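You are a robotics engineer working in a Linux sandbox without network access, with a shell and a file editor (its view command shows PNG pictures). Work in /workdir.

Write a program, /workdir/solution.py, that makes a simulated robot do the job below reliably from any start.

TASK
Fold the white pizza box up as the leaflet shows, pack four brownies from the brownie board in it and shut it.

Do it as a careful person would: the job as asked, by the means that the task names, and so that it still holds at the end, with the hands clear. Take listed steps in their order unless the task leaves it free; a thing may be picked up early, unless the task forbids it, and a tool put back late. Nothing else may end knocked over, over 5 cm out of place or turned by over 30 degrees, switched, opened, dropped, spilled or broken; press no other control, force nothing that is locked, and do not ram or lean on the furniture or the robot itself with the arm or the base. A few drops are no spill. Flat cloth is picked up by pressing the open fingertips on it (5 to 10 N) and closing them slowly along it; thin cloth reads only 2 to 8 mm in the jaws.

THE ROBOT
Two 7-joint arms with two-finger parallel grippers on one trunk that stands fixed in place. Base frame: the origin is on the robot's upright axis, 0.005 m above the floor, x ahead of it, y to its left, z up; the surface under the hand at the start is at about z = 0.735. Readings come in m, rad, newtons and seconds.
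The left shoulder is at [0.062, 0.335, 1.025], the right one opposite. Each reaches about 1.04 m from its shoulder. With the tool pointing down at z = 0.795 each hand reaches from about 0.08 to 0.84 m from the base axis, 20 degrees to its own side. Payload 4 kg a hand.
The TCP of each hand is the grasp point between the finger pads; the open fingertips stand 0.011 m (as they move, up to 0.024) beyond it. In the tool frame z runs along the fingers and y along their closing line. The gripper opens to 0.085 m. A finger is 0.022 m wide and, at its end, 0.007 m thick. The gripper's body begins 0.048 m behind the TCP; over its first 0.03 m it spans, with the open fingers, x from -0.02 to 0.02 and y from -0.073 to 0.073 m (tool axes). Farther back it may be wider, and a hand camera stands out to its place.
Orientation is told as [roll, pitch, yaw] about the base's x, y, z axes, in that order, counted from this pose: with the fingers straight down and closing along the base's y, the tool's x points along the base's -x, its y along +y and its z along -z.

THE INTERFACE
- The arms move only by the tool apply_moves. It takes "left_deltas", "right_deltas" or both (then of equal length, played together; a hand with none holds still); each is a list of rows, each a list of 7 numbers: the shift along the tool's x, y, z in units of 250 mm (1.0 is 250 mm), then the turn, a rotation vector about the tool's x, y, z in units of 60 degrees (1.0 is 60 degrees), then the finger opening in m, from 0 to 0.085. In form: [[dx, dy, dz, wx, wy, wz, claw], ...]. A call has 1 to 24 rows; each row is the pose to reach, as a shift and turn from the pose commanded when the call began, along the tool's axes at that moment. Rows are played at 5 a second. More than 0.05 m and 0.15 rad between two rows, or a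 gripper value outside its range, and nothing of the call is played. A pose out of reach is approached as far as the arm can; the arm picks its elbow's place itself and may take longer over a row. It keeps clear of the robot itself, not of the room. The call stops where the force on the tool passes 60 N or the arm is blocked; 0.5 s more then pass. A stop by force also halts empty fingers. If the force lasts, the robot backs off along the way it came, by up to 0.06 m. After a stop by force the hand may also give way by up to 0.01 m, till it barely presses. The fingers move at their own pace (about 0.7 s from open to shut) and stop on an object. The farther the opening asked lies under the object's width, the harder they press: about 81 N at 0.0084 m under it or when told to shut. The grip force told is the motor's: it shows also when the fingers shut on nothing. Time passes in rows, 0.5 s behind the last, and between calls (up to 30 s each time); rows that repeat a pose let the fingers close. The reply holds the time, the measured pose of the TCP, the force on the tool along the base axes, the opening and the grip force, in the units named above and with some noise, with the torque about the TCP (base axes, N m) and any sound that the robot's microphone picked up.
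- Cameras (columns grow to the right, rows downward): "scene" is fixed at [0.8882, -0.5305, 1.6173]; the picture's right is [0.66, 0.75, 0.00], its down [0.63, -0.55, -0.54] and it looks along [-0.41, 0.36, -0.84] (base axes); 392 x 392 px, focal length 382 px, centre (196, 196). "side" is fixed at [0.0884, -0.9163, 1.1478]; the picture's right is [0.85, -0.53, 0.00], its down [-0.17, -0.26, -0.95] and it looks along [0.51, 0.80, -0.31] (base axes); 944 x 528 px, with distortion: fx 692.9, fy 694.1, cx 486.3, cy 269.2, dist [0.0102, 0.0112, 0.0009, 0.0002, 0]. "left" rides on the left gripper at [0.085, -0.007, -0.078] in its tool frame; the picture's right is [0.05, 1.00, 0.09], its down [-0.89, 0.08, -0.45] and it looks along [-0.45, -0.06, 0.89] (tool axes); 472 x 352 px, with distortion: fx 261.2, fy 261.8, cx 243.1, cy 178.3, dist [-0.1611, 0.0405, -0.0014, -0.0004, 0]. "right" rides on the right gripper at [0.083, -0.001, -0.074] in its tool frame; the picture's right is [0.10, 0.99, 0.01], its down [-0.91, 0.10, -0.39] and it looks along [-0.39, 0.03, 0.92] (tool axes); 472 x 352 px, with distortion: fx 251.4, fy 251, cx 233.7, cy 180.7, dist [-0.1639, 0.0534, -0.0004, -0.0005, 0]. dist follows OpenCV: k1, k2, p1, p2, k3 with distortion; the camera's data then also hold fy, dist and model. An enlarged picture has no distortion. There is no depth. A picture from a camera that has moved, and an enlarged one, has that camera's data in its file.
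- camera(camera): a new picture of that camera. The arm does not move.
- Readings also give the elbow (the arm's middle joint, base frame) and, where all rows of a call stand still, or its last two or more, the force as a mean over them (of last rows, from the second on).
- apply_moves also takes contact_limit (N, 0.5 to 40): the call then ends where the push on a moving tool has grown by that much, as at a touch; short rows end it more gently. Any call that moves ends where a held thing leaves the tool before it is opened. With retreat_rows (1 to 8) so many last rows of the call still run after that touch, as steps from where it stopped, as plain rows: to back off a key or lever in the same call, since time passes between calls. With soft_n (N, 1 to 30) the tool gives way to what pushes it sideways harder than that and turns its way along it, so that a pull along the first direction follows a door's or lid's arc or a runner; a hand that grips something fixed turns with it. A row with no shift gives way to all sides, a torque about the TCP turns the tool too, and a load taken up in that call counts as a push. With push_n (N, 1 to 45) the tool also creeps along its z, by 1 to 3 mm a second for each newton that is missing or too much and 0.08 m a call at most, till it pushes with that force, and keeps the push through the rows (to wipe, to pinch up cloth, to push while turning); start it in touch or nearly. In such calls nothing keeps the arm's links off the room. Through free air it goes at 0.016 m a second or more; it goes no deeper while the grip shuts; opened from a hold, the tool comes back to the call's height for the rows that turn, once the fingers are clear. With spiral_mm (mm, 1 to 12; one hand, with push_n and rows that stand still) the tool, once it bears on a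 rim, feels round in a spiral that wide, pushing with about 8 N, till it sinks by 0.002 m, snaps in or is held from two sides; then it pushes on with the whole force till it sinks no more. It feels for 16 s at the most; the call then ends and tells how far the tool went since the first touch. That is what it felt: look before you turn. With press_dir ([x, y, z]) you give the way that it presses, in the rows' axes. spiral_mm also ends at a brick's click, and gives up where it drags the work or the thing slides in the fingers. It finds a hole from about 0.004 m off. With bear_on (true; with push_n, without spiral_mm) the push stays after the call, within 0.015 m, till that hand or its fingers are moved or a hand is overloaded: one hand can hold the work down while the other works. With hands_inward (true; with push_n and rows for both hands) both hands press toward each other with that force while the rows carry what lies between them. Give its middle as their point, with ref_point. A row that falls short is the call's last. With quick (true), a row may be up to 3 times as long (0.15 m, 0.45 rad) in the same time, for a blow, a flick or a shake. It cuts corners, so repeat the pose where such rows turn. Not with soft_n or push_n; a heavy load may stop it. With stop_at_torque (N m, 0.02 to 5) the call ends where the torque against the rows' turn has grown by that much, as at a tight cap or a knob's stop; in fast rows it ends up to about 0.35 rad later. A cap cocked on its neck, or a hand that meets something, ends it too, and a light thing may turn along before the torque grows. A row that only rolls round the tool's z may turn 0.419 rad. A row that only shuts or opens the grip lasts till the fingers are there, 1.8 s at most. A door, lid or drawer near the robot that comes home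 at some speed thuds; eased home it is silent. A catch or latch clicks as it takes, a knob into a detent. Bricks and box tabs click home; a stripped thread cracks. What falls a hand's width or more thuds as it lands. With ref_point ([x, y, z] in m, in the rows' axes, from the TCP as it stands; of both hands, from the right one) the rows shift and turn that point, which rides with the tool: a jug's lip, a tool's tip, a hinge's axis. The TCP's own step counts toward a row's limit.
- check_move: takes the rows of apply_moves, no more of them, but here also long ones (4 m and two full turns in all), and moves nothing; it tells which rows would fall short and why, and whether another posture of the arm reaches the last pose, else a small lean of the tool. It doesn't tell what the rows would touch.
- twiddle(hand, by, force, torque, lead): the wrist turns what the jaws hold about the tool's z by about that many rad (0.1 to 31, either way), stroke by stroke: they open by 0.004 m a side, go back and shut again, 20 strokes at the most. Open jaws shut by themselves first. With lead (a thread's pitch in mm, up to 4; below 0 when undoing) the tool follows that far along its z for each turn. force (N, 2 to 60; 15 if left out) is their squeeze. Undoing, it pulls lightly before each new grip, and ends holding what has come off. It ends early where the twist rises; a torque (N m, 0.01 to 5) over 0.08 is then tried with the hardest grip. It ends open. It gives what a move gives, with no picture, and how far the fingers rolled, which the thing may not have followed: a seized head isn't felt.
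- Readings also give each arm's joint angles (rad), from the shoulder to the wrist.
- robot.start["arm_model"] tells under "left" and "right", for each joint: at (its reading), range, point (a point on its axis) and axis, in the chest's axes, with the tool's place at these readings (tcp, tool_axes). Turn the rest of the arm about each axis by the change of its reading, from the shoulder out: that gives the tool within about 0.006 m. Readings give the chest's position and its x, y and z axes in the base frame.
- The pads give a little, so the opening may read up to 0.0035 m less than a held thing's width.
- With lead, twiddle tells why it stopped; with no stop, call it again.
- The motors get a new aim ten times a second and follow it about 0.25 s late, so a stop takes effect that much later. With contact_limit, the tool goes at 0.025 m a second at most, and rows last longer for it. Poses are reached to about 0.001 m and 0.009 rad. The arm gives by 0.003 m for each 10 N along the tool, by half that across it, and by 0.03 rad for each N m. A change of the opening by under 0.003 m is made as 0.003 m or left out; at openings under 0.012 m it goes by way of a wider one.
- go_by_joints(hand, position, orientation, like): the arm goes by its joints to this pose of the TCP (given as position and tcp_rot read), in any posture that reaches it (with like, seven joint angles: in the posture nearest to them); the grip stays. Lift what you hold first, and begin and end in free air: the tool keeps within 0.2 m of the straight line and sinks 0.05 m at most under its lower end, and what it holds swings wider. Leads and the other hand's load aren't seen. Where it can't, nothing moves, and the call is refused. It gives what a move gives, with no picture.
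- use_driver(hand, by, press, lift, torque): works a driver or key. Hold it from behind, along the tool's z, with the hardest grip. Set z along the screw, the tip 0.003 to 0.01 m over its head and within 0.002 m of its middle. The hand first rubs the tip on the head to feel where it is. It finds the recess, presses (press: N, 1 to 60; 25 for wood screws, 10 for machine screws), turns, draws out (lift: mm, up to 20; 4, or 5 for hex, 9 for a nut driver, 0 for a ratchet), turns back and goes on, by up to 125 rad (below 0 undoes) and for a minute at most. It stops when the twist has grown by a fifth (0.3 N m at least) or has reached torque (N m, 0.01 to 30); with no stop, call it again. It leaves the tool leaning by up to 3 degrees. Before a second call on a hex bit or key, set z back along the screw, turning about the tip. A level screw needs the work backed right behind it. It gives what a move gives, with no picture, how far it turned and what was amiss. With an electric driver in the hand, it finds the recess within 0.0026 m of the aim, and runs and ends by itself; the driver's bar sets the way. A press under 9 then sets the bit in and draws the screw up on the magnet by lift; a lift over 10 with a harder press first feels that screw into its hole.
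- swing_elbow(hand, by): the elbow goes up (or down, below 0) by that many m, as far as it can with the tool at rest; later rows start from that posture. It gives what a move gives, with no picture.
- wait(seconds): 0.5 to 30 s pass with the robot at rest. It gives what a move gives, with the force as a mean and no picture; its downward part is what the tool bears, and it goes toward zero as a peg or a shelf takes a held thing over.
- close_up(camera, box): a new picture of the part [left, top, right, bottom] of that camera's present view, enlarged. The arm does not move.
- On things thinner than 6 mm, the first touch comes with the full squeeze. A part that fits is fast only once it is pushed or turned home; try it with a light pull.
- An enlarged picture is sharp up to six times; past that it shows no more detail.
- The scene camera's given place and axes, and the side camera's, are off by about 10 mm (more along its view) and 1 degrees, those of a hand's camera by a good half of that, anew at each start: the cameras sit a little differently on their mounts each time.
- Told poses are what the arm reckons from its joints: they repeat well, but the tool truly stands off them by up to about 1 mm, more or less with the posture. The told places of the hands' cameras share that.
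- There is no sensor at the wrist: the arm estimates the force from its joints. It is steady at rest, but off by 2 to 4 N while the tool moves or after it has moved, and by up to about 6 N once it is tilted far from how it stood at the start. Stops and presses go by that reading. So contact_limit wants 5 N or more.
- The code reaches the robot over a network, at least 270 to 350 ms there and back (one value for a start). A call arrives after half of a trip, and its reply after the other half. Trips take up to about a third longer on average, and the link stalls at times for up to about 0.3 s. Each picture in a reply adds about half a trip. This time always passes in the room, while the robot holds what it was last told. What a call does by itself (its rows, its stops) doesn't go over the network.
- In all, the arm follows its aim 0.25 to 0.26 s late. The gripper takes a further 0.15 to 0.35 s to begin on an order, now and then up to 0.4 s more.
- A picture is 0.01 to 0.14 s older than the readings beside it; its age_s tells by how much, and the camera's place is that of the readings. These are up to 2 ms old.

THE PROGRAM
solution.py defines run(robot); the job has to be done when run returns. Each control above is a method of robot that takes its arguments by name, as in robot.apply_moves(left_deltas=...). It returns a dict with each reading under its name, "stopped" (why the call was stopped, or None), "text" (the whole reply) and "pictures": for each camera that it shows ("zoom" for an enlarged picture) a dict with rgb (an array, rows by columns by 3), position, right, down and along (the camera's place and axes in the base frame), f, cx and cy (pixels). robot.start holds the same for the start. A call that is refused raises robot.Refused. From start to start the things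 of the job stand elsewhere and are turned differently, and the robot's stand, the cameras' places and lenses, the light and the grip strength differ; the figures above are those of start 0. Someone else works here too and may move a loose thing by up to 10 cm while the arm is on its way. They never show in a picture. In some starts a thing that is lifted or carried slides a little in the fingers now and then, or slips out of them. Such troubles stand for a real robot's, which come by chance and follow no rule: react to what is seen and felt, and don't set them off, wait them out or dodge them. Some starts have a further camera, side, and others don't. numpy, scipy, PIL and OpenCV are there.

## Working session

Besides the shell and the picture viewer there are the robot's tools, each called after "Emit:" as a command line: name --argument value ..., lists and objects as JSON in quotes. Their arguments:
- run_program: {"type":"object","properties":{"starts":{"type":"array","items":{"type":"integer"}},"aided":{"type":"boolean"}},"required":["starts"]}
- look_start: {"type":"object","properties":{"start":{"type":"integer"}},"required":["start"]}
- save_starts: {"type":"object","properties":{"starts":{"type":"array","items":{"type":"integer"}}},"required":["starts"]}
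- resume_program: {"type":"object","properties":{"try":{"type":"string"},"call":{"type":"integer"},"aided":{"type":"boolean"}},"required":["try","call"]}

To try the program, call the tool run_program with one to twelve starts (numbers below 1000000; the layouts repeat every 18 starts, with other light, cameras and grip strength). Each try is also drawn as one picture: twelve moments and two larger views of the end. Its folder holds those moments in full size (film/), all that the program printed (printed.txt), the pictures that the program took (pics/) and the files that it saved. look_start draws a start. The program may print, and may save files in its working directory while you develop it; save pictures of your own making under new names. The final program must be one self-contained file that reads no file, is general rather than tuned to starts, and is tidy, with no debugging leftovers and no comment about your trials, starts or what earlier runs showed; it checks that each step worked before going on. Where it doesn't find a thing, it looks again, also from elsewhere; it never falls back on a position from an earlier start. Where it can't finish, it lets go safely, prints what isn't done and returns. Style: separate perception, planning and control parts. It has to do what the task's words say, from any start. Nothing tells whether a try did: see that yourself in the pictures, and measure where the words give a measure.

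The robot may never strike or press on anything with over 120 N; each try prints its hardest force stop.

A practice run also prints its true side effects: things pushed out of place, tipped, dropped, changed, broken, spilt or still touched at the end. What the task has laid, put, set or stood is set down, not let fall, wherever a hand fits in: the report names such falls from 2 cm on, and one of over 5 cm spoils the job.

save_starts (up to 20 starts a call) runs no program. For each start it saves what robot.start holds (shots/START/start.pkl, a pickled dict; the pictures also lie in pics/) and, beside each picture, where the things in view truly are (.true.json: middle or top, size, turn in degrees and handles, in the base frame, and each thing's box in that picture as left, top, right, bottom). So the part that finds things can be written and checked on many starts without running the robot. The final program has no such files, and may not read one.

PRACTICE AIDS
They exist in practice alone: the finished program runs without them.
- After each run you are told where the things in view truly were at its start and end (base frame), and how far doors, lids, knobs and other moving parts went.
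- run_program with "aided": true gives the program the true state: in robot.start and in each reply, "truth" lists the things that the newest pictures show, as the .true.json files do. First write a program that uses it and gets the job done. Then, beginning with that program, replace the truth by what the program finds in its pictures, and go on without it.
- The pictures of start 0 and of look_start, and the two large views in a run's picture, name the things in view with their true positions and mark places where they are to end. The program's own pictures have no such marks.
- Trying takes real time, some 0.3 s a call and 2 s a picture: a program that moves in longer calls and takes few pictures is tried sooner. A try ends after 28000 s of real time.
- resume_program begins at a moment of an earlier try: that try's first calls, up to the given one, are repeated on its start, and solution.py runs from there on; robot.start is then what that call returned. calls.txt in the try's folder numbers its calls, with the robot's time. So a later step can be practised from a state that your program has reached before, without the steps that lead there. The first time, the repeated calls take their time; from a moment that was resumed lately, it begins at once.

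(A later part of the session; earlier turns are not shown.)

Emit:
run_program --starts '[18,19,23,25,26,27,28,29,31,32,33,35]' --aided true

```text
start 18: the program ran to its end; ended at 70 s after 34 calls; force stops 0; side effects: none; picture: runs/047_start18/film.png
truly, at the start (base frame, m): white pizza box middle [0.529, 0.042, 0.737], turned 9.0 degrees; brownie middle [0.517, -0.35, 0.76], turned 29.0 degrees; white pizza box inside top [0.529, 0.044, 0.738], turned 9.0 degrees; brownie middle [0.427, -0.301, 0.76], turned -126.0 degrees; brownie middle [0.353, -0.324, 0.76], turned -2.0 degrees; brownie middle [0.408, -0.396, 0.76], turned 85.0 degrees; white pizza box left side middle [0.422, 0.025, 0.737], turned to 0.0 degrees (shut 90.0, open 0.0); white pizza box left front ear middle [0.439, -0.074, 0.737], turned to -0.0 degrees (shut 90.0, open 0.0); white pizza box left back ear middle [0.407, 0.121, 0.737], turned to 0.0 degrees (shut 90.0, open 0.0); brownie board middle [0.426, -0.348, 0.741], turned -57.0 degrees; white pizza box front wall middle [0.545, -0.055, 0.737], turned to -0.0 degrees (shut 90.0, open 0.0); white pizza box wall top middle [0.549, -0.079, 0.737], turned to -0.0 degrees (shut 90.0, open 0.0); white pizza box back wall middle [0.514, 0.139, 0.737], turned to -0.0 degrees (shut 90.0, open 0.0); white pizza box inner wall middle [0.553, -0.103, 0.737], turned to 0.0 degrees (shut 90.0, open 0.0); white pizza box left lid wing middle [0.401, 0.218, 0.737], turned to 0.0 degrees (shut 90.0, open 0.0); white pizza box lid middle [0.499, 0.231, 0.737], turned to 0.0 degrees (shut 90.0, open 0.0)
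truly, at the end (base frame, m): white pizza box middle [0.53, 0.097, 0.737], turned -10.0 degrees; brownie middle [0.517, -0.35, 0.76], turned 29.0 degrees; white pizza box inside top [0.53, 0.098, 0.738], turned -10.0 degrees; brownie middle [0.427, -0.301, 0.76], turned -126.0 degrees; brownie middle [0.353, -0.324, 0.76], turned -2.0 degrees; brownie middle [0.408, -0.396, 0.76], turned 85.0 degrees; white pizza box left front ear middle [0.406, 0.016, 0.737], turned to 0.0 degrees (shut 90.0, open 0.0); white pizza box left lid wing middle [0.466, 0.305, 0.737], turned to -0.0 degrees (shut 90.0, open 0.0); white pizza box left side middle [0.423, 0.115, 0.737], turned to -0.0 degrees (shut 90.0, open 0.0); white pizza box lid middle [0.562, 0.285, 0.737], turned to 0.0 degrees (shut 90.0, open 0.0); white pizza box front wall middle [0.513, 0.0, 0.737], turned to 0.0 degrees (shut 90.0, open 0.0); white pizza box left back ear middle [0.44, 0.211, 0.737], turned to 0.0 degrees (shut 90.0, open 0.0); white pizza box wall top middle [0.509, -0.025, 0.737], turned to 0.0 degrees (shut 90.0, open 0.0); white pizza box lid flap middle [0.577, 0.373, 0.737], turned to 0.0 degrees (shut 90.0, open 0.0); white pizza box inner wall middle [0.505, -0.049, 0.737], turned to 0.0 degrees (shut 90.0, open 0.0); white pizza box back wall middle [0.546, 0.194, 0.737], turned to -0.0 degrees (shut 90.0, open 0.0)
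truly, parts that move: white pizza box left side turns from 90 (shut) to 0 (open) degrees: 0 at the start, 0 to 0 on the way, -0 at the end; white pizza box left front ear turns from 90 (shut) to 0 (open) degrees: -0 at the start, -0 to -0 on the way, 0 at the end; white pizza box left back ear turns from 90 (shut) to 0 (open) degrees: 0 at the start, 0 to 0 on the way, 0 at the end; white pizza box front wall turns from 90 (shut) to 0 (open) degrees: -0 at the start, -0 to -0 on the way, 0 at the end; white pizza box wall top turns from 90 (shut) to 0 (open) degrees: -0 at the start, -0 to -0 on the way, 0 at the end; white pizza box back wall turns from 90 (shut) to 0 (open) degrees: -0 at the start, -0 to -0 on the way, -0 at the end; white pizza box inner wall turns from 90 (shut) to 0 (open) degrees: 0 at the start, 0 to 0 on the way, 0 at the end; white pizza box left lid wing turns from 90 (shut) to 0 (open) degrees: 0 at the start, 0 to 0 on the way, -0 at the end
survey 0.82 1.00 [532.2  40.6 740. ] 9.7
calib 1.00 [529.4  42.4 735.9] 9.2
{'left': array([-99., 203.,   0.]), 'right': array([-108.,  -98.,    0.])}
touch [np.float64(-1.6), np.float64(-1.7)] [array([-3. ,  1.6, 14.3]), array([-1.3, -1.8, 10.4])]  box 529 42 y9 t0
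drag [529.4 102.4 735.9] -10.8 [array([-5.2, -4.4, 13.6]), array([ 1.9, -3. , 10.3])]  box 530 96 y-9 t0
 box 530 97 y-10 t0

start 19: the program ran to its end; ended at 76 s after 34 calls; force stops 0; side effects: none; picture: runs/047_start19/film.png
truly, at the start (base frame, m): white pizza box middle [0.596, 0.148, 0.742], turned -106.0 degrees; brownie middle [0.547, -0.199, 0.765], turned -112.0 degrees; white pizza box inside top [0.598, 0.147, 0.743], turned -106.0 degrees; brownie middle [0.508, -0.282, 0.765], turned -115.0 degrees; brownie middle [0.492, -0.153, 0.765], turned 117.0 degrees; brownie middle [0.406, -0.209, 0.765], turned 57.0 degrees; white pizza box front wall middle [0.501, 0.174, 0.742], turned to -0.0 degrees (shut 90.0, open 0.0); white pizza box wall top middle [0.477, 0.181, 0.742], turned to -0.0 degrees (shut 90.0, open 0.0); white pizza box inner wall middle [0.454, 0.188, 0.742], turned to 0.0 degrees (shut 90.0, open 0.0); white pizza box left front ear middle [0.529, 0.279, 0.742], turned to -0.0 degrees (shut 90.0, open 0.0); white pizza box left side middle [0.625, 0.252, 0.742], turned to 0.0 degrees (shut 90.0, open 0.0); white pizza box right front ear middle [0.47, 0.071, 0.742], turned to -0.0 degrees (shut 90.0, open 0.0); white pizza box right side middle [0.567, 0.044, 0.742], turned to 0.0 degrees (shut 90.0, open 0.0); white pizza box back wall middle [0.691, 0.121, 0.742], turned to -0.0 degrees (shut 90.0, open 0.0); white pizza box left back ear middle [0.719, 0.225, 0.742], turned to 0.0 degrees (shut 90.0, open 0.0); brownie board middle [0.494, -0.2, 0.746], turned -39.0 degrees
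truly, at the end (base frame, m): white pizza box middle [0.598, 0.148, 0.742], turned -106.0 degrees; brownie middle [0.547, -0.199, 0.765], turned -112.0 degrees; white pizza box inside top [0.6, 0.148, 0.743], turned -106.0 degrees; brownie middle [0.508, -0.282, 0.765], turned -115.0 degrees; brownie middle [0.492, -0.153, 0.765], turned 117.0 degrees; brownie middle [0.406, -0.209, 0.765], turned 57.0 degrees; white pizza box right front ear middle [0.473, 0.072, 0.742], turned to 0.0 degrees (shut 90.0, open 0.0); white pizza box left front ear middle [0.531, 0.28, 0.742], turned to 0.0 degrees (shut 90.0, open 0.0); white pizza box right side middle [0.569, 0.044, 0.742], turned to 0.0 degrees (shut 90.0, open 0.0); white pizza box front wall middle [0.504, 0.175, 0.742], turned to 0.0 degrees (shut 90.0, open 0.0); white pizza box wall top middle [0.48, 0.182, 0.742], turned to 0.0 degrees (shut 90.0, open 0.0); white pizza box inner wall middle [0.456, 0.188, 0.742], turned to 0.0 degrees (shut 90.0, open 0.0); white pizza box left side middle [0.628, 0.253, 0.742], turned to -0.1 degrees (shut 90.0, open 0.0); white pizza box right back ear middle [0.663, 0.018, 0.742], turned to 0.0 degrees (shut 90.0, open 0.0); white pizza box back wall middle [0.693, 0.122, 0.742], turned to -0.0 degrees (shut 90.0, open 0.0); white pizza box left back ear middle [0.722, 0.226, 0.742], turned to 0.0 degrees (shut 90.0, open 0.0)
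truly, parts that move: white pizza box front wall turns from 90 (shut) to 0 (open) degrees: -0 at the start, -0 to -0 on the way, 0 at the end; white pizza box wall top turns from 90 (shut) to 0 (open) degrees: -0 at the start, -0 to -0 on the way, 0 at the end; white pizza box inner wall turns from 90 (shut) to 0 (open) degrees: 0 at the start, 0 to 0 on the way, 0 at the end; white pizza box left front ear turns from 90 (shut) to 0 (open) degrees: -0 at the start, -0 to -0 on the way, 0 at the end; white pizza box left side turns from 90 (shut) to 0 (open) degrees: 0 at the start, -0.1 to 0 on the way, -0.1 at the end; white pizza box right front ear turns from 90 (shut) to 0 (open) degrees: -0 at the start, -0 to -0 on the way, 0 at the end; white pizza box right side turns from 90 (shut) to 0 (open) degrees: 0 at the start, 0 to 0 on the way, 0 at the end; white pizza box back wall turns from 90 (shut) to 0 (open) degrees: -0 at the start, -0 to -0 on the way, -0 at the end
survey 0.60 0.98 [596.7 148.7 737.8] -105.7
calib 0.99 [595.4 147.6 738.8] -105.6
{'left': array([-108.,  -98.,    0.]), 'right': array([108., -98.,   0.])}
touch [np.float64(0.2), np.float64(0.2)] [array([-3.8, -1.6, 13.1]), array([-2.3, -1.8, 10.5])]  box 596 148 y-106 t0
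drag [595.4 207.6 738.8] -85.6 [array([ 1.7, -1.5,  7.1]), array([-2.1, -2.1, 11.9])]  box 599 149 y-106 t0
 box 598 148 y-106 t0

start 23: the program ran to its end; ended at 71 s after 34 calls; force stops 0; side effects: none; picture: runs/047_start23/film.png
truly, at the start (base frame, m): white pizza box middle [0.391, 0.291, 0.751], turned -24.0 degrees; brownie middle [0.406, -0.175, 0.775], turned -176.0 degrees; white pizza box inside top [0.391, 0.293, 0.752], turned -24.0 degrees; brownie middle [0.46, -0.02, 0.775], turned -162.0 degrees; brownie middle [0.385, -0.031, 0.775], turned -108.0 degrees; brownie middle [0.5, -0.121, 0.775], turned -112.0 degrees; brownie board middle [0.446, -0.091, 0.755], turned 107.0 degrees; box leaflet middle [0.77, -0.159, 0.882], turned -104.0 degrees; white pizza box front wall middle [0.351, 0.201, 0.751], turned to -0.0 degrees (shut 90.0, open 0.0); white pizza box right front ear middle [0.449, 0.156, 0.751], turned to -0.0 degrees (shut 90.0, open 0.0); white pizza box wall top middle [0.341, 0.178, 0.751], turned to -0.0 degrees (shut 90.0, open 0.0); white pizza box right side middle [0.49, 0.247, 0.751], turned to 0.0 degrees (shut 90.0, open 0.0); white pizza box inner wall middle [0.331, 0.156, 0.751], turned to 0.0 degrees (shut 90.0, open 0.0); white pizza box left front ear middle [0.251, 0.243, 0.751], turned to -0.0 degrees (shut 90.0, open 0.0); white pizza box left side middle [0.292, 0.335, 0.751], turned to 0.0 degrees (shut 90.0, open 0.0); white pizza box back wall middle [0.43, 0.381, 0.751], turned to -0.0 degrees (shut 90.0, open 0.0)
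truly, at the end (base frame, m): white pizza box middle [0.392, 0.3, 0.751], turned -26.0 degrees; brownie middle [0.406, -0.175, 0.775], turned -176.0 degrees; white pizza box inside top [0.392, 0.301, 0.752], turned -26.0 degrees; brownie middle [0.46, -0.02, 0.775], turned -162.0 degrees; brownie middle [0.385, -0.031, 0.775], turned -108.0 degrees; brownie middle [0.5, -0.121, 0.775], turned -112.0 degrees; white pizza box left front ear middle [0.25, 0.258, 0.751], turned to 0.0 degrees (shut 90.0, open 0.0); white pizza box lid flap middle [0.516, 0.55, 0.751], turned to 0.1 degrees (shut 90.0, open 0.0); white pizza box left lid wing middle [0.39, 0.517, 0.751], turned to 0.1 degrees (shut 90.0, open 0.0); white pizza box left side middle [0.295, 0.348, 0.751], turned to -0.1 degrees (shut 90.0, open 0.0); white pizza box lid middle [0.477, 0.471, 0.751], turned to 0.1 degrees (shut 90.0, open 0.0); white pizza box front wall middle [0.348, 0.212, 0.751], turned to 0.0 degrees (shut 90.0, open 0.0); white pizza box wall top middle [0.337, 0.189, 0.751], turned to -0.1 degrees (shut 90.0, open 0.0); white pizza box inner wall middle [0.326, 0.167, 0.751], turned to 0.2 degrees (shut 90.0, open 0.0); white pizza box left back ear middle [0.339, 0.435, 0.751], turned to 0.0 degrees (shut 90.0, open 0.0); white pizza box right lid wing middle [0.566, 0.43, 0.751], turned to 0.0 degrees (shut 90.0, open 0.0)
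truly, parts that move: white pizza box front wall turns from 90 (shut) to 0 (open) degrees: -0 at the start, -0 to -0 on the way, 0 at the end; white pizza box right front ear turns from 90 (shut) to 0 (open) degrees: -0 at the start, -0 to -0 on the way, -0 at the end; white pizza box wall top turns from 90 (shut) to 0 (open) degrees: -0 at the start, -0.1 to -0 on the way, -0.1 at the end; white pizza box right side turns from 90 (shut) to 0 (open) degrees: 0 at the start, 0 to 0 on the way, 0 at the end; white pizza box inner wall turns from 90 (shut) to 0 (open) degrees: 0 at the start, 0 to 0.2 on the way, 0.2 at the end; white pizza box left front ear turns from 90 (shut) to 0 (open) degrees: -0 at the start, -0 to -0 on the way, 0 at the end; white pizza box left side turns from 90 (shut) to 0 (open) degrees: 0 at the start, -0.1 to 0 on the way, -0.1 at the end; white pizza box back wall turns from 90 (shut) to 0 (open) degrees: -0 at the start, -0 to -0 on the way, -0 at the end
survey 0.43 1.00 [384.8 287.  748.6] -24.0
calib 1.00 [390.2 290.5 749.7] -23.9
{'left': array([-99., 203.,   0.]), 'right': array([ -60., -146.,    0.])}
touch [np.float64(-1.8), np.float64(-2.8)] [array([ 0.3, -1.6, 11.1]), array([ 0.2, -2.4,  7.9])]  box 391 291 y-24 t0
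drag [390.2 350.5 749.7] -43.9 [array([-8.8, -3.5, 13.7]), array([ 1.7, -3.1,  5.9])]  box 392 300 y-26 t0

start 25: the program ran to its end; ended at 70 s after 34 calls; force stops 0; side effects: none; picture: runs/047_start25/film.png
truly, at the start (base frame, m): white pizza box middle [0.49, 0.038, 0.746], turned -55.0 degrees; brownie middle [0.427, -0.333, 0.769], turned -6.0 degrees; white pizza box inside top [0.492, 0.039, 0.747], turned -55.0 degrees; brownie middle [0.356, -0.279, 0.769], turned 161.0 degrees; brownie middle [0.483, -0.262, 0.769], turned -172.0 degrees; brownie middle [0.437, -0.191, 0.769], turned -93.0 degrees; brownie board middle [0.44, -0.275, 0.751], turned 143.0 degrees; box leaflet middle [0.765, -0.44, 0.877], turned -109.0 degrees; white pizza box right side middle [0.553, -0.05, 0.746], turned to 0.0 degrees (shut 90.0, open 0.0); white pizza box right back ear middle [0.633, 0.007, 0.746], turned to 0.0 degrees (shut 90.0, open 0.0); white pizza box back wall middle [0.571, 0.095, 0.746], turned to -0.0 degrees (shut 90.0, open 0.0); white pizza box right front ear middle [0.471, -0.108, 0.746], turned to -0.0 degrees (shut 90.0, open 0.0); white pizza box front wall middle [0.41, -0.019, 0.746], turned to -0.0 degrees (shut 90.0, open 0.0); white pizza box wall top middle [0.39, -0.033, 0.746], turned to -0.0 degrees (shut 90.0, open 0.0); white pizza box left side middle [0.428, 0.127, 0.746], turned to 0.0 degrees (shut 90.0, open 0.0); white pizza box right lid wing middle [0.706, 0.07, 0.746], turned to 0.0 degrees (shut 90.0, open 0.0)
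truly, at the end (base frame, m): white pizza box middle [0.491, 0.098, 0.746], turned -75.0 degrees; brownie middle [0.427, -0.333, 0.769], turned -6.0 degrees; white pizza box inside top [0.493, 0.098, 0.748], turned -75.0 degrees; brownie middle [0.356, -0.279, 0.769], turned 161.0 degrees; brownie middle [0.483, -0.262, 0.769], turned -172.0 degrees; brownie middle [0.437, -0.191, 0.769], turned -93.0 degrees; white pizza box left back ear middle [0.556, 0.228, 0.746], turned to -0.0 degrees (shut 90.0, open 0.0); white pizza box right front ear middle [0.423, -0.033, 0.746], turned to 0.0 degrees (shut 90.0, open 0.0); white pizza box left side middle [0.462, 0.202, 0.746], turned to -0.0 degrees (shut 90.0, open 0.0); white pizza box left lid wing middle [0.652, 0.244, 0.746], turned to 0.0 degrees (shut 90.0, open 0.0); white pizza box right side middle [0.52, -0.006, 0.746], turned to 0.0 degrees (shut 90.0, open 0.0); white pizza box front wall middle [0.396, 0.072, 0.746], turned to 0.0 degrees (shut 90.0, open 0.0); white pizza box wall top middle [0.372, 0.065, 0.746], turned to -0.0 degrees (shut 90.0, open 0.0); white pizza box back wall middle [0.586, 0.124, 0.746], turned to -0.0 degrees (shut 90.0, open 0.0); white pizza box inner wall middle [0.349, 0.058, 0.746], turned to -0.0 degrees (shut 90.0, open 0.0); white pizza box lid middle [0.675, 0.149, 0.746], turned to -0.0 degrees (shut 90.0, open 0.0)
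truly, parts that move: white pizza box right side turns from 90 (shut) to 0 (open) degrees: 0 at the start, 0 to 0 on the way, 0 at the end; white pizza box right back ear turns from 90 (shut) to 0 (open) degrees: 0 at the start, 0 to 0 on the way, 0 at the end; white pizza box back wall turns from 90 (shut) to 0 (open) degrees: -0 at the start, -0 to -0 on the way, -0 at the end; white pizza box right front ear turns from 90 (shut) to 0 (open) degrees: -0 at the start, -0 to -0 on the way, 0 at the end; white pizza box front wall turns from 90 (shut) to 0 (open) degrees: -0 at the start, -0 to -0 on the way, 0 at the end; white pizza box wall top turns from 90 (shut) to 0 (open) degrees: -0 at the start, -0 to -0 on the way, -0 at the end; white pizza box left side turns from 90 (shut) to 0 (open) degrees: 0 at the start, 0 to 0 on the way, -0 at the end; white pizza box right lid wing turns from 90 (shut) to 0 (open) degrees: 0 at the start, 0 to 0 on the way, 0 at the end
survey 0.74 0.84 [485.9  36.2 738.5] -54.5
calib 0.94 [489.7  37.4 744.6] -54.7
{'left': array([-108.,   98.,    0.]), 'right': array([108., -98.,   0.])}
touch [np.float64(-1.0), np.float64(-1.4)] [array([-1.3,  1.4, 10.5]), array([-0.7, -3.1, 10.7])]  box 492 38 y-55 t0
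drag [489.7  97.4 744.6] -74.7 [array([-0.4, -0.8,  9.6]), array([ 0.8, -3.6, 11.7])]  box 493 97 y-75 t0
 box 491 98 y-75 t0

start 26: the program ran to its end; ended at 73 s after 34 calls; force stops 0; side effects: none; picture: runs/047_start26/film.png
truly, at the start (base frame, m): white pizza box middle [0.531, 0.191, 0.741], turned -100.0 degrees; brownie middle [0.425, -0.118, 0.764], turned -172.0 degrees; white pizza box inside top [0.533, 0.191, 0.742], turned -100.0 degrees; brownie middle [0.493, -0.177, 0.764], turned -79.0 degrees; brownie middle [0.35, -0.161, 0.764], turned -179.0 degrees; brownie middle [0.416, -0.237, 0.764], turned -153.0 degrees; white pizza box right side middle [0.512, 0.084, 0.741], turned to 0.0 degrees (shut 90.0, open 0.0); white pizza box front wall middle [0.434, 0.208, 0.741], turned to -0.0 degrees (shut 90.0, open 0.0); white pizza box back wall middle [0.628, 0.174, 0.741], turned to -0.0 degrees (shut 90.0, open 0.0); white pizza box right front ear middle [0.414, 0.102, 0.741], turned to -0.0 degrees (shut 90.0, open 0.0); white pizza box right back ear middle [0.609, 0.068, 0.741], turned to 0.0 degrees (shut 90.0, open 0.0); white pizza box wall top middle [0.41, 0.212, 0.741], turned to -0.0 degrees (shut 90.0, open 0.0); white pizza box left side middle [0.55, 0.298, 0.741], turned to 0.0 degrees (shut 90.0, open 0.0); brownie board middle [0.435, -0.183, 0.745], turned -53.0 degrees; white pizza box inner wall middle [0.386, 0.216, 0.741], turned to 0.0 degrees (shut 90.0, open 0.0); white pizza box left front ear middle [0.451, 0.315, 0.741], turned to -0.0 degrees (shut 90.0, open 0.0)
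truly, at the end (base frame, m): white pizza box middle [0.532, 0.25, 0.741], turned -81.0 degrees; brownie middle [0.425, -0.118, 0.764], turned -172.0 degrees; white pizza box inside top [0.534, 0.25, 0.742], turned -81.0 degrees; brownie middle [0.493, -0.177, 0.764], turned -79.0 degrees; brownie middle [0.35, -0.161, 0.764], turned -179.0 degrees; brownie middle [0.416, -0.237, 0.764], turned -153.0 degrees; white pizza box left side middle [0.515, 0.356, 0.741], turned to 0.0 degrees (shut 90.0, open 0.0); white pizza box right front ear middle [0.45, 0.127, 0.741], turned to 0.0 degrees (shut 90.0, open 0.0); white pizza box left front ear middle [0.416, 0.341, 0.741], turned to 0.0 degrees (shut 90.0, open 0.0); white pizza box right side middle [0.549, 0.143, 0.741], turned to -0.0 degrees (shut 90.0, open 0.0); white pizza box left back ear middle [0.611, 0.372, 0.741], turned to 0.1 degrees (shut 90.0, open 0.0); white pizza box front wall middle [0.435, 0.234, 0.741], turned to 0.0 degrees (shut 90.0, open 0.0); white pizza box wall top middle [0.41, 0.23, 0.741], turned to -0.0 degrees (shut 90.0, open 0.0); white pizza box inner wall middle [0.386, 0.226, 0.741], turned to -0.0 degrees (shut 90.0, open 0.0); white pizza box back wall middle [0.629, 0.265, 0.741], turned to -0.0 degrees (shut 90.0, open 0.0); white pizza box right back ear middle [0.645, 0.158, 0.741], turned to 0.1 degrees (shut 90.0, open 0.0)
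truly, parts that move: white pizza box right side turns from 90 (shut) to 0 (open) degrees: 0 at the start, 0 to 0 on the way, -0 at the end; white pizza box front wall turns from 90 (shut) to 0 (open) degrees: -0 at the start, -0 to -0 on the way, 0 at the end; white pizza box back wall turns from 90 (shut) to 0 (open) degrees: -0 at the start, -0 to -0 on the way, -0 at the end; white pizza box right front ear turns from 90 (shut) to 0 (open) degrees: -0 at the start, -0 to -0 on the way, 0 at the end; white pizza box right back ear turns from 90 (shut) to 0 (open) degrees: 0 at the start, 0 to 0.1 on the way, 0.1 at the end; white pizza box wall top turns from 90 (shut) to 0 (open) degrees: -0 at the start, -0 to -0 on the way, -0 at the end; white pizza box left side turns from 90 (shut) to 0 (open) degrees: 0 at the start, 0 to 0 on the way, 0 at the end; white pizza box inner wall turns from 90 (shut) to 0 (open) degrees: 0 at the start, 0 to 0 on the way, -0 at the end
survey 0.86 0.97 [528.1 190.2 738.8] -99.7
calib 0.99 [530.7 190.5 739.8] -99.8
{'left': array([-108.,   -0.,    0.]), 'right': array([108., -98.,   0.])}
touch [np.float64(-1.4), np.float64(-2.0)] [array([-4.8, -1. , 11.5]), array([-0.5, -1.5,  8.6])]  box 532 191 y-100 t0
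drag [530.7 250.5 739.8] -79.8 [array([ 1.1, -2.5, 11. ]), array([-2.3, -1.4,  7. ])]  box 533 249 y-81 t0
 box 532 250 y-81 t0

start 27: the program ran to its end; ended at 77 s after 34 calls; force stops 0; side effects: none; picture: runs/047_start27/film.png
truly, at the start (base frame, m): white pizza box middle [0.597, 0.124, 0.751], turned -3.0 degrees; brownie middle [0.549, -0.224, 0.775], turned 73.0 degrees; white pizza box inside top [0.597, 0.126, 0.753], turned -3.0 degrees; brownie middle [0.648, -0.216, 0.775], turned -81.0 degrees; brownie middle [0.511, -0.166, 0.775], turned -146.0 degrees; brownie middle [0.588, -0.127, 0.775], turned 32.0 degrees; brownie board middle [0.575, -0.18, 0.756], turned 104.0 degrees; white pizza box left side middle [0.489, 0.131, 0.751], turned to 0.0 degrees (shut 90.0, open 0.0); white pizza box left front ear middle [0.484, 0.03, 0.751], turned to -0.0 degrees (shut 90.0, open 0.0); white pizza box left back ear middle [0.495, 0.228, 0.751], turned to 0.0 degrees (shut 90.0, open 0.0); white pizza box front wall middle [0.592, 0.026, 0.751], turned to -0.0 degrees (shut 90.0, open 0.0); white pizza box wall top middle [0.59, 0.001, 0.751], turned to -0.0 degrees (shut 90.0, open 0.0); white pizza box inner wall middle [0.589, -0.023, 0.751], turned to 0.0 degrees (shut 90.0, open 0.0); box leaflet middle [0.845, -0.208, 0.882], turned -89.0 degrees; white pizza box back wall middle [0.603, 0.222, 0.751], turned to -0.0 degrees (shut 90.0, open 0.0); white pizza box left lid wing middle [0.511, 0.324, 0.751], turned to 0.0 degrees (shut 90.0, open 0.0)
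truly, at the end (base frame, m): white pizza box middle [0.598, 0.127, 0.751], turned -4.0 degrees; brownie middle [0.549, -0.224, 0.775], turned 73.0 degrees; white pizza box inside top [0.598, 0.129, 0.753], turned -4.0 degrees; brownie middle [0.648, -0.216, 0.775], turned -81.0 degrees; brownie middle [0.511, -0.166, 0.775], turned -146.0 degrees; brownie middle [0.588, -0.127, 0.775], turned 32.0 degrees; white pizza box left side middle [0.49, 0.135, 0.751], turned to -0.0 degrees (shut 90.0, open 0.0); white pizza box lid flap middle [0.618, 0.406, 0.751], turned to -0.0 degrees (shut 90.0, open 0.0); white pizza box lid middle [0.612, 0.318, 0.751], turned to 0.0 degrees (shut 90.0, open 0.0); white pizza box left front ear middle [0.483, 0.035, 0.752], turned to 0.9 degrees (shut 90.0, open 0.0); white pizza box left back ear middle [0.497, 0.232, 0.751], turned to 0.0 degrees (shut 90.0, open 0.0); white pizza box left lid wing middle [0.514, 0.328, 0.751], turned to 0.1 degrees (shut 90.0, open 0.0); white pizza box right lid wing middle [0.71, 0.313, 0.751], turned to 0.0 degrees (shut 90.0, open 0.0); white pizza box front wall middle [0.59, 0.029, 0.751], turned to 0.0 degrees (shut 90.0, open 0.0); white pizza box back wall middle [0.605, 0.225, 0.751], turned to -0.0 degrees (shut 90.0, open 0.0); white pizza box wall top middle [0.589, 0.004, 0.751], turned to 0.0 degrees (shut 90.0, open 0.0)
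truly, parts that move: white pizza box left side turns from 90 (shut) to 0 (open) degrees: 0 at the start, 0 to 0 on the way, -0 at the end; white pizza box left front ear turns from 90 (shut) to 0 (open) degrees: -0 at the start, -0 to 0.9 on the way, 0.9 at the end; white pizza box left back ear turns from 90 (shut) to 0 (open) degrees: 0 at the start, 0 to 0 on the way, 0 at the end; white pizza box front wall turns from 90 (shut) to 0 (open) degrees: -0 at the start, -0 to -0 on the way, 0 at the end; white pizza box wall top turns from 90 (shut) to 0 (open) degrees: -0 at the start, -0 to -0 on the way, 0 at the end; white pizza box inner wall turns from 90 (shut) to 0 (open) degrees: 0 at the start, 0 to 0 on the way, 0 at the end; white pizza box back wall turns from 90 (shut) to 0 (open) degrees: -0 at the start, -0 to -0 on the way, -0 at the end; white pizza box left lid wing turns from 90 (shut) to 0 (open) degrees: 0 at the start, 0 to 0.1 on the way, 0.1 at the end
survey 0.69 1.00 [594.9 124.9 742.6] -3.2
calib 1.00 [597.3 123.  750.4] -3.5
{'left': array([-99., 203.,   0.]), 'right': array([-108.,  -98.,    0.])}
touch [np.float64(-2.1), np.float64(-2.1)] [array([-2.5, -2.6, 12.1]), array([-0.5, -2. ,  7.6])]  box 597 124 y-3 t0
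drag [597.3 183.  750.4] -23.5 [array([-7.1, -6.8, 10.6]), array([ 1.7, -5.4,  4.6])]  box 598 127 y-4 t0

start 28: the program ran to its end; ended at 72 s after 34 calls; force stops 0; side effects: none; picture: runs/047_start28/film.png
truly, at the start (base frame, m): white pizza box middle [0.558, 0.07, 0.732], turned -117.0 degrees; brownie middle [0.51, -0.238, 0.757], turned -116.0 degrees; white pizza box inside top [0.56, 0.069, 0.733], turned -117.0 degrees; brownie middle [0.589, -0.336, 0.757], turned 118.0 degrees; brownie middle [0.426, -0.309, 0.757], turned 129.0 degrees; brownie middle [0.483, -0.401, 0.757], turned 131.0 degrees; white pizza box right front ear middle [0.42, 0.019, 0.732], turned to -0.0 degrees (shut 90.0, open 0.0); brownie board middle [0.508, -0.313, 0.737], turned 34.0 degrees; white pizza box inner wall middle [0.427, 0.136, 0.732], turned to 0.0 degrees (shut 90.0, open 0.0); white pizza box wall top middle [0.449, 0.125, 0.732], turned to -0.0 degrees (shut 90.0, open 0.0); white pizza box front wall middle [0.471, 0.114, 0.732], turned to -0.0 degrees (shut 90.0, open 0.0); white pizza box right side middle [0.51, -0.027, 0.732], turned to 0.0 degrees (shut 90.0, open 0.0); white pizza box right back ear middle [0.597, -0.071, 0.732], turned to 0.0 degrees (shut 90.0, open 0.0); white pizza box left front ear middle [0.518, 0.211, 0.732], turned to -0.0 degrees (shut 90.0, open 0.0); white pizza box back wall middle [0.646, 0.025, 0.732], turned to -0.0 degrees (shut 90.0, open 0.0); white pizza box left side middle [0.607, 0.166, 0.732], turned to 0.0 degrees (shut 90.0, open 0.0)
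truly, at the end (base frame, m): white pizza box middle [0.559, 0.129, 0.732], turned -98.0 degrees; brownie middle [0.51, -0.238, 0.757], turned -116.0 degrees; white pizza box inside top [0.561, 0.128, 0.733], turned -98.0 degrees; brownie middle [0.589, -0.336, 0.757], turned 118.0 degrees; brownie middle [0.426, -0.309, 0.757], turned 129.0 degrees; brownie middle [0.483, -0.401, 0.757], turned 131.0 degrees; white pizza box right front ear middle [0.445, 0.035, 0.732], turned to 0.0 degrees (shut 90.0, open 0.0); white pizza box left front ear middle [0.474, 0.249, 0.732], turned to 0.0 degrees (shut 90.0, open 0.0); white pizza box right side middle [0.545, 0.021, 0.732], turned to -0.0 degrees (shut 90.0, open 0.0); white pizza box left side middle [0.573, 0.236, 0.732], turned to 0.0 degrees (shut 90.0, open 0.0); white pizza box front wall middle [0.461, 0.141, 0.732], turned to 0.0 degrees (shut 90.0, open 0.0); white pizza box wall top middle [0.437, 0.145, 0.732], turned to -0.0 degrees (shut 90.0, open 0.0); white pizza box inner wall middle [0.413, 0.148, 0.732], turned to -0.0 degrees (shut 90.0, open 0.0); white pizza box right back ear middle [0.642, 0.009, 0.732], turned to 0.0 degrees (shut 90.0, open 0.0); white pizza box left back ear middle [0.67, 0.223, 0.732], turned to 0.0 degrees (shut 90.0, open 0.0); white pizza box back wall middle [0.656, 0.116, 0.732], turned to -0.0 degrees (shut 90.0, open 0.0)
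truly, parts that move: white pizza box right front ear turns from 90 (shut) to 0 (open) degrees: -0 at the start, -0 to -0 on the way, 0 at the end; white pizza box inner wall turns from 90 (shut) to 0 (open) degrees: 0 at the start, 0 to 0 on the way, -0 at the end; white pizza box wall top turns from 90 (shut) to 0 (open) degrees: -0 at the start, -0 to -0 on the way, -0 at the end; white pizza box front wall turns from 90 (shut) to 0 (open) degrees: -0 at the start, -0 to -0 on the way, 0 at the end; white pizza box right side turns from 90 (shut) to 0 (open) degrees: 0 at the start, 0 to 0 on the way, -0 at the end; white pizza box right back ear turns from 90 (shut) to 0 (open) degrees: 0 at the start, 0 to 0 on the way, 0 at the end; white pizza box left front ear turns from 90 (shut) to 0 (open) degrees: -0 at the start, -0 to -0 on the way, 0 at the end; white pizza box back wall turns from 90 (shut) to 0 (open) degrees: -0 at the start, -0 to -0 on the way, -0 at the end
survey 0.83 1.00 [557.3  67.5 734.1] -116.9
calib 1.00 [558.3  69.2 729.9] -116.8
{'left': array([-108.,  -98.,    0.]), 'right': array([108., -98.,   0.])}
touch [np.float64(-0.5), np.float64(-1.3)] [array([-1.5,  2.9, 12.6]), array([-1.8, -1.9, 11. ])]  box 559 69 y-117 t0
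drag [558.3 129.2 729.9] -96.8 [array([ 4.2,  0.5, 14.4]), array([-4. , -3.9,  8. ])]  box 561 127 y-98 t0
 box 559 129 y-98 t0

start 29: the program ran to its end; ended at 73 s after 34 calls; force stops 0; side effects: none; picture: runs/047_start29/film.png
truly, at the start (base frame, m): white pizza box middle [0.527, 0.032, 0.742], turned 26.0 degrees; brownie middle [0.477, -0.361, 0.766], turned -20.0 degrees; white pizza box inside top [0.526, 0.033, 0.743], turned 26.0 degrees; brownie middle [0.578, -0.209, 0.766], turned -111.0 degrees; brownie middle [0.563, -0.355, 0.766], turned -153.0 degrees; brownie middle [0.473, -0.244, 0.766], turned 117.0 degrees; brownie board middle [0.518, -0.29, 0.746], turned -174.0 degrees; white pizza box front wall middle [0.569, -0.057, 0.742], turned to -0.0 degrees (shut 90.0, open 0.0); white pizza box right side middle [0.624, 0.079, 0.742], turned to 0.0 degrees (shut 90.0, open 0.0); white pizza box back wall middle [0.484, 0.12, 0.742], turned to -0.0 degrees (shut 90.0, open 0.0); white pizza box wall top middle [0.58, -0.079, 0.742], turned to -0.0 degrees (shut 90.0, open 0.0); white pizza box left side middle [0.429, -0.015, 0.742], turned to 0.0 degrees (shut 90.0, open 0.0); white pizza box right front ear middle [0.668, -0.012, 0.742], turned to -0.0 degrees (shut 90.0, open 0.0); white pizza box right back ear middle [0.582, 0.166, 0.742], turned to 0.0 degrees (shut 90.0, open 0.0); white pizza box inner wall middle [0.591, -0.101, 0.742], turned to 0.0 degrees (shut 90.0, open 0.0); white pizza box left front ear middle [0.473, -0.105, 0.742], turned to -0.0 degrees (shut 90.0, open 0.0)
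truly, at the end (base frame, m): white pizza box middle [0.527, 0.088, 0.742], turned 7.0 degrees; brownie middle [0.477, -0.361, 0.766], turned -20.0 degrees; white pizza box inside top [0.527, 0.089, 0.743], turned 7.0 degrees; brownie middle [0.578, -0.209, 0.766], turned -111.0 degrees; brownie middle [0.563, -0.355, 0.766], turned -153.0 degrees; brownie middle [0.473, -0.244, 0.766], turned 117.0 degrees; white pizza box left front ear middle [0.432, -0.025, 0.742], turned to 0.0 degrees (shut 90.0, open 0.0); white pizza box left lid wing middle [0.407, 0.269, 0.742], turned to -0.0 degrees (shut 90.0, open 0.0); white pizza box left side middle [0.42, 0.075, 0.742], turned to -0.0 degrees (shut 90.0, open 0.0); white pizza box lid middle [0.505, 0.278, 0.742], turned to 0.0 degrees (shut 90.0, open 0.0); white pizza box front wall middle [0.539, -0.01, 0.742], turned to 0.0 degrees (shut 90.0, open 0.0); white pizza box left back ear middle [0.409, 0.172, 0.742], turned to 0.0 degrees (shut 90.0, open 0.0); white pizza box wall top middle [0.542, -0.035, 0.742], turned to -0.0 degrees (shut 90.0, open 0.0); white pizza box lid flap middle [0.494, 0.365, 0.742], turned to 0.0 degrees (shut 90.0, open 0.0); white pizza box inner wall middle [0.545, -0.059, 0.742], turned to -0.0 degrees (shut 90.0, open 0.0); white pizza box back wall middle [0.516, 0.185, 0.742], turned to -0.0 degrees (shut 90.0, open 0.0)
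truly, parts that move: white pizza box front wall turns from 90 (shut) to 0 (open) degrees: -0 at the start, -0 to -0 on the way, 0 at the end; white pizza box right side turns from 90 (shut) to 0 (open) degrees: 0 at the start, 0 to 0 on the way, 0 at the end; white pizza box back wall turns from 90 (shut) to 0 (open) degrees: -0 at the start, -0 to -0 on the way, -0 at the end; white pizza box wall top turns from 90 (shut) to 0 (open) degrees: -0 at the start, -0 to -0 on the way, -0 at the end; white pizza box left side turns from 90 (shut) to 0 (open) degrees: 0 at the start, 0 to 0 on the way, -0 at the end; white pizza box right front ear turns from 90 (shut) to 0 (open) degrees: -0 at the start, -0 to -0 on the way, -0 at the end; white pizza box right back ear turns from 90 (shut) to 0 (open) degrees: 0 at the start, 0 to 0 on the way, 0 at the end; white pizza box inner wall turns from 90 (shut) to 0 (open) degrees: 0 at the start, 0 to 0 on the way, -0 at the end
survey 0.71 0.98 [523.4  30.  741.1] 25.5
calib 0.95 [526.5  31.8 742.4] 25.7
{'left': array([-99., 203.,   0.]), 'right': array([-108.,  -98.,    0.])}
touch [np.float64(-2.9), np.float64(-2.8)] [array([-0.7,  0.5,  9. ]), array([-1.2, -2.3,  8.4])]  box 527 32 y26 t0
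drag [526.5  91.8 742.4] 5.7 [array([-2.4, -4. , 11.6]), array([-0.3, -3.3,  7.2])]  box 527 88 y7 t0

start 31: the program ran to its end; ended at 72 s after 34 calls; force stops 0; side effects: none; picture: runs/047_start31/film.png
truly, at the start (base frame, m): white pizza box middle [0.486, 0.247, 0.748], turned 47.0 degrees; brownie middle [0.544, -0.138, 0.772], turned -22.0 degrees; white pizza box inside top [0.484, 0.249, 0.75], turned 47.0 degrees; brownie middle [0.463, -0.122, 0.772], turned 82.0 degrees; brownie middle [0.471, -0.252, 0.772], turned -83.0 degrees; brownie middle [0.578, -0.21, 0.772], turned -54.0 degrees; brownie board middle [0.516, -0.183, 0.753], turned 3.0 degrees; white pizza box left side middle [0.412, 0.168, 0.748], turned to 0.0 degrees (shut 90.0, open 0.0); white pizza box left back ear middle [0.341, 0.235, 0.748], turned to 0.0 degrees (shut 90.0, open 0.0); white pizza box back wall middle [0.414, 0.314, 0.748], turned to -0.0 degrees (shut 90.0, open 0.0); white pizza box left front ear middle [0.486, 0.1, 0.748], turned to -0.0 degrees (shut 90.0, open 0.0); white pizza box front wall middle [0.558, 0.181, 0.748], turned to -0.0 degrees (shut 90.0, open 0.0); white pizza box left lid wing middle [0.277, 0.308, 0.748], turned to 0.0 degrees (shut 90.0, open 0.0); white pizza box wall top middle [0.576, 0.164, 0.748], turned to -0.0 degrees (shut 90.0, open 0.0); white pizza box lid middle [0.346, 0.378, 0.748], turned to 0.0 degrees (shut 90.0, open 0.0); box leaflet middle [0.85, -0.108, 0.879], turned -86.0 degrees
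truly, at the end (base frame, m): white pizza box middle [0.486, 0.247, 0.748], turned 47.0 degrees; brownie middle [0.544, -0.138, 0.772], turned -22.0 degrees; white pizza box inside top [0.484, 0.249, 0.75], turned 47.0 degrees; brownie middle [0.463, -0.122, 0.772], turned 82.0 degrees; brownie middle [0.471, -0.252, 0.772], turned -83.0 degrees; brownie middle [0.578, -0.21, 0.772], turned -54.0 degrees; white pizza box lid flap middle [0.281, 0.438, 0.748], turned to 0.0 degrees (shut 90.0, open 0.0); white pizza box lid middle [0.346, 0.378, 0.748], turned to 0.0 degrees (shut 90.0, open 0.0); white pizza box right lid wing middle [0.41, 0.452, 0.748], turned to 0.0 degrees (shut 90.0, open 0.0); white pizza box left front ear middle [0.486, 0.1, 0.748], turned to -0.0 degrees (shut 90.0, open 0.0); white pizza box left lid wing middle [0.277, 0.308, 0.748], turned to 0.0 degrees (shut 90.0, open 0.0); white pizza box left side middle [0.412, 0.168, 0.748], turned to 0.0 degrees (shut 90.0, open 0.0); white pizza box back wall middle [0.414, 0.314, 0.748], turned to -0.0 degrees (shut 90.0, open 0.0); white pizza box right back ear middle [0.488, 0.393, 0.748], turned to 0.0 degrees (shut 90.0, open 0.0); white pizza box left back ear middle [0.341, 0.235, 0.748], turned to 0.0 degrees (shut 90.0, open 0.0); white pizza box front wall middle [0.558, 0.181, 0.748], turned to -0.0 degrees (shut 90.0, open 0.0)
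truly, parts that move: white pizza box left side turns from 90 (shut) to 0 (open) degrees: 0 at the start, 0 to 0 on the way, 0 at the end; white pizza box left back ear turns from 90 (shut) to 0 (open) degrees: 0 at the start, 0 to 0 on the way, 0 at the end; white pizza box back wall turns from 90 (shut) to 0 (open) degrees: -0 at the start, -0 to -0 on the way, -0 at the end; white pizza box left front ear turns from 90 (shut) to 0 (open) degrees: -0 at the start, -0 to -0 on the way, -0 at the end; white pizza box front wall turns from 90 (shut) to 0 (open) degrees: -0 at the start, -0 to -0 on the way, -0 at the end; white pizza box left lid wing turns from 90 (shut) to 0 (open) degrees: 0 at the start, 0 to 0 on the way, 0 at the end; white pizza box wall top turns from 90 (shut) to 0 (open) degrees: -0 at the start, -0 to -0 on the way, -0 at the end; white pizza box lid turns from 90 (shut) to 0 (open) degrees: 0 at the start, 0 to 0 on the way, 0 at the end
survey 0.58 0.95 [490.3 243.1 753.5] 47.0
calib 0.97 [485.  247.4 747.4] 47.1
{'left': array([-99., 203.,   0.]), 'right': array([-108.,  -98.,    0.])}
touch [np.float64(62.0), np.float64(81.1)] [array([ 0.4, -1.1, -0.2]), array([-0.7, -1.5,  1.1])]  box 486 247 y47 t0
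drag [485.  307.4 747.4] 27.1 [array([ 0.3, -0.4,  1. ]), array([ 0.8, -0.8, -0.5])]

start 32: the program ran to its end; ended at 80 s after 34 calls; force stops 0; side effects: none; picture: runs/047_start32/film.png
truly, at the start (base frame, m): white pizza box middle [0.524, 0.273, 0.749], turned -51.0 degrees; brownie middle [0.468, -0.218, 0.772], turned -157.0 degrees; white pizza box inside top [0.525, 0.274, 0.75], turned -51.0 degrees; brownie middle [0.396, -0.164, 0.772], turned -39.0 degrees; brownie middle [0.527, -0.166, 0.772], turned 129.0 degrees; brownie middle [0.459, -0.117, 0.772], turned -142.0 degrees; white pizza box front wall middle [0.447, 0.211, 0.749], turned to -0.0 degrees (shut 90.0, open 0.0); white pizza box wall top middle [0.428, 0.195, 0.749], turned to -0.0 degrees (shut 90.0, open 0.0); white pizza box right front ear middle [0.514, 0.126, 0.749], turned to -0.0 degrees (shut 90.0, open 0.0); white pizza box right side middle [0.592, 0.189, 0.749], turned to 0.0 degrees (shut 90.0, open 0.0); white pizza box inner wall middle [0.409, 0.18, 0.749], turned to 0.0 degrees (shut 90.0, open 0.0); white pizza box left front ear middle [0.378, 0.293, 0.749], turned to -0.0 degrees (shut 90.0, open 0.0); white pizza box left side middle [0.456, 0.357, 0.749], turned to 0.0 degrees (shut 90.0, open 0.0); white pizza box back wall middle [0.6, 0.335, 0.749], turned to -0.0 degrees (shut 90.0, open 0.0); white pizza box right back ear middle [0.667, 0.25, 0.749], turned to 0.0 degrees (shut 90.0, open 0.0); brownie board middle [0.474, -0.169, 0.753], turned 139.0 degrees
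truly, at the end (base frame, m): white pizza box middle [0.525, 0.331, 0.749], turned -71.0 degrees; brownie middle [0.468, -0.218, 0.772], turned -157.0 degrees; white pizza box inside top [0.526, 0.332, 0.75], turned -71.0 degrees; brownie middle [0.396, -0.164, 0.772], turned -39.0 degrees; brownie middle [0.527, -0.166, 0.772], turned 129.0 degrees; brownie middle [0.459, -0.117, 0.772], turned -142.0 degrees; white pizza box left back ear middle [0.581, 0.465, 0.749], turned to 0.0 degrees (shut 90.0, open 0.0); white pizza box inner wall middle [0.385, 0.282, 0.749], turned to 0.0 degrees (shut 90.0, open 0.0); white pizza box wall top middle [0.408, 0.29, 0.749], turned to -0.0 degrees (shut 90.0, open 0.0); white pizza box right front ear middle [0.466, 0.196, 0.749], turned to 0.0 degrees (shut 90.0, open 0.0); white pizza box front wall middle [0.432, 0.298, 0.749], turned to -0.0 degrees (shut 90.0, open 0.0); white pizza box left side middle [0.489, 0.433, 0.749], turned to -0.0 degrees (shut 90.0, open 0.0); white pizza box left lid wing middle [0.675, 0.489, 0.749], turned to 0.0 degrees (shut 90.0, open 0.0); white pizza box back wall middle [0.617, 0.364, 0.749], turned to 0.0 degrees (shut 90.0, open 0.0); white pizza box lid middle [0.705, 0.395, 0.749], turned to 0.0 degrees (shut 90.0, open 0.0); white pizza box right side middle [0.561, 0.229, 0.749], turned to 0.0 degrees (shut 90.0, open 0.0)
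truly, parts that move: white pizza box front wall turns from 90 (shut) to 0 (open) degrees: -0 at the start, -0 to -0 on the way, -0 at the end; white pizza box wall top turns from 90 (shut) to 0 (open) degrees: -0 at the start, -0 to -0 on the way, -0 at the end; white pizza box right front ear turns from 90 (shut) to 0 (open) degrees: -0 at the start, -0 to -0 on the way, 0 at the end; white pizza box right side turns from 90 (shut) to 0 (open) degrees: 0 at the start, 0 to 0 on the way, 0 at the end; white pizza box inner wall turns from 90 (shut) to 0 (open) degrees: 0 at the start, 0 to 0 on the way, 0 at the end; white pizza box left front ear turns from 90 (shut) to 0 (open) degrees: -0 at the start, -0 to -0 on the way, -0 at the end; white pizza box left side turns from 90 (shut) to 0 (open) degrees: 0 at the start, 0 to 0 on the way, -0 at the end; white pizza box back wall turns from 90 (shut) to 0 (open) degrees: -0 at the start, -0 to -0 on the way, 0 at the end
survey 0.88 0.97 [518.5 276.  750.5] -51.4
calib 1.00 [523.4 272.5 747.2] -50.9
{'left': array([-108.,   98.,    0.]), 'right': array([  60., -146.,    0.])}
touch [np.float64(-0.9), np.float64(-1.3)] [array([-1.2, -0.7,  9.2]), array([ 0. , -2.1, 10.1])]  box 524 273 y-51 t0
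drag [523.4 332.5 747.2] -70.9 [array([-1.2, -3.1,  8.9]), array([ 0.9, -0.8,  7. ])]  box 525 331 y-71 t0

start 33: the program ran to its end; ended at 79 s after 34 calls; force stops 0; side effects: none; picture: runs/047_start33/film.png
truly, at the start (base frame, m): white pizza box middle [0.482, 0.128, 0.741], turned 10.0 degrees; brownie middle [0.586, -0.201, 0.765], turned 129.0 degrees; white pizza box inside top [0.482, 0.129, 0.742], turned 10.0 degrees; brownie middle [0.454, -0.223, 0.765], turned -31.0 degrees; brownie middle [0.483, -0.138, 0.765], turned -109.0 degrees; brownie middle [0.545, -0.27, 0.765], turned -23.0 degrees; brownie board middle [0.515, -0.214, 0.745], turned -113.0 degrees; white pizza box front wall middle [0.498, 0.031, 0.741], turned to -0.0 degrees (shut 90.0, open 0.0); white pizza box wall top middle [0.502, 0.006, 0.741], turned to -0.0 degrees (shut 90.0, open 0.0); white pizza box right front ear middle [0.605, 0.047, 0.741], turned to -0.0 degrees (shut 90.0, open 0.0); white pizza box inner wall middle [0.507, -0.018, 0.741], turned to 0.0 degrees (shut 90.0, open 0.0); box leaflet middle [0.859, -0.321, 0.872], turned -87.0 degrees; white pizza box right side middle [0.589, 0.146, 0.741], turned to 0.0 degrees (shut 90.0, open 0.0); white pizza box left front ear middle [0.392, 0.011, 0.741], turned to -0.0 degrees (shut 90.0, open 0.0); white pizza box left side middle [0.375, 0.11, 0.741], turned to 0.0 degrees (shut 90.0, open 0.0); white pizza box back wall middle [0.466, 0.224, 0.741], turned to -0.0 degrees (shut 90.0, open 0.0)
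truly, at the end (base frame, m): white pizza box middle [0.481, 0.185, 0.741], turned -8.0 degrees; brownie middle [0.586, -0.201, 0.765], turned 129.0 degrees; white pizza box inside top [0.481, 0.187, 0.742], turned -8.0 degrees; brownie middle [0.454, -0.223, 0.765], turned -31.0 degrees; brownie middle [0.483, -0.138, 0.765], turned -109.0 degrees; brownie middle [0.545, -0.27, 0.765], turned -23.0 degrees; white pizza box left front ear middle [0.359, 0.101, 0.741], turned to 0.0 degrees (shut 90.0, open 0.0); white pizza box left lid wing middle [0.411, 0.391, 0.741], turned to 0.0 degrees (shut 90.0, open 0.0); white pizza box left side middle [0.374, 0.201, 0.741], turned to -0.0 degrees (shut 90.0, open 0.0); white pizza box lid middle [0.508, 0.374, 0.741], turned to 0.0 degrees (shut 90.0, open 0.0); white pizza box front wall middle [0.466, 0.088, 0.741], turned to 0.0 degrees (shut 90.0, open 0.0); white pizza box wall top middle [0.463, 0.063, 0.741], turned to 0.0 degrees (shut 90.0, open 0.0); white pizza box left back ear middle [0.388, 0.297, 0.741], turned to 0.0 degrees (shut 90.0, open 0.0); white pizza box inner wall middle [0.459, 0.039, 0.741], turned to 0.0 degrees (shut 90.0, open 0.0); white pizza box lid flap middle [0.521, 0.462, 0.741], turned to 0.0 degrees (shut 90.0, open 0.0); white pizza box back wall middle [0.495, 0.282, 0.741], turned to -0.0 degrees (shut 90.0, open 0.0)
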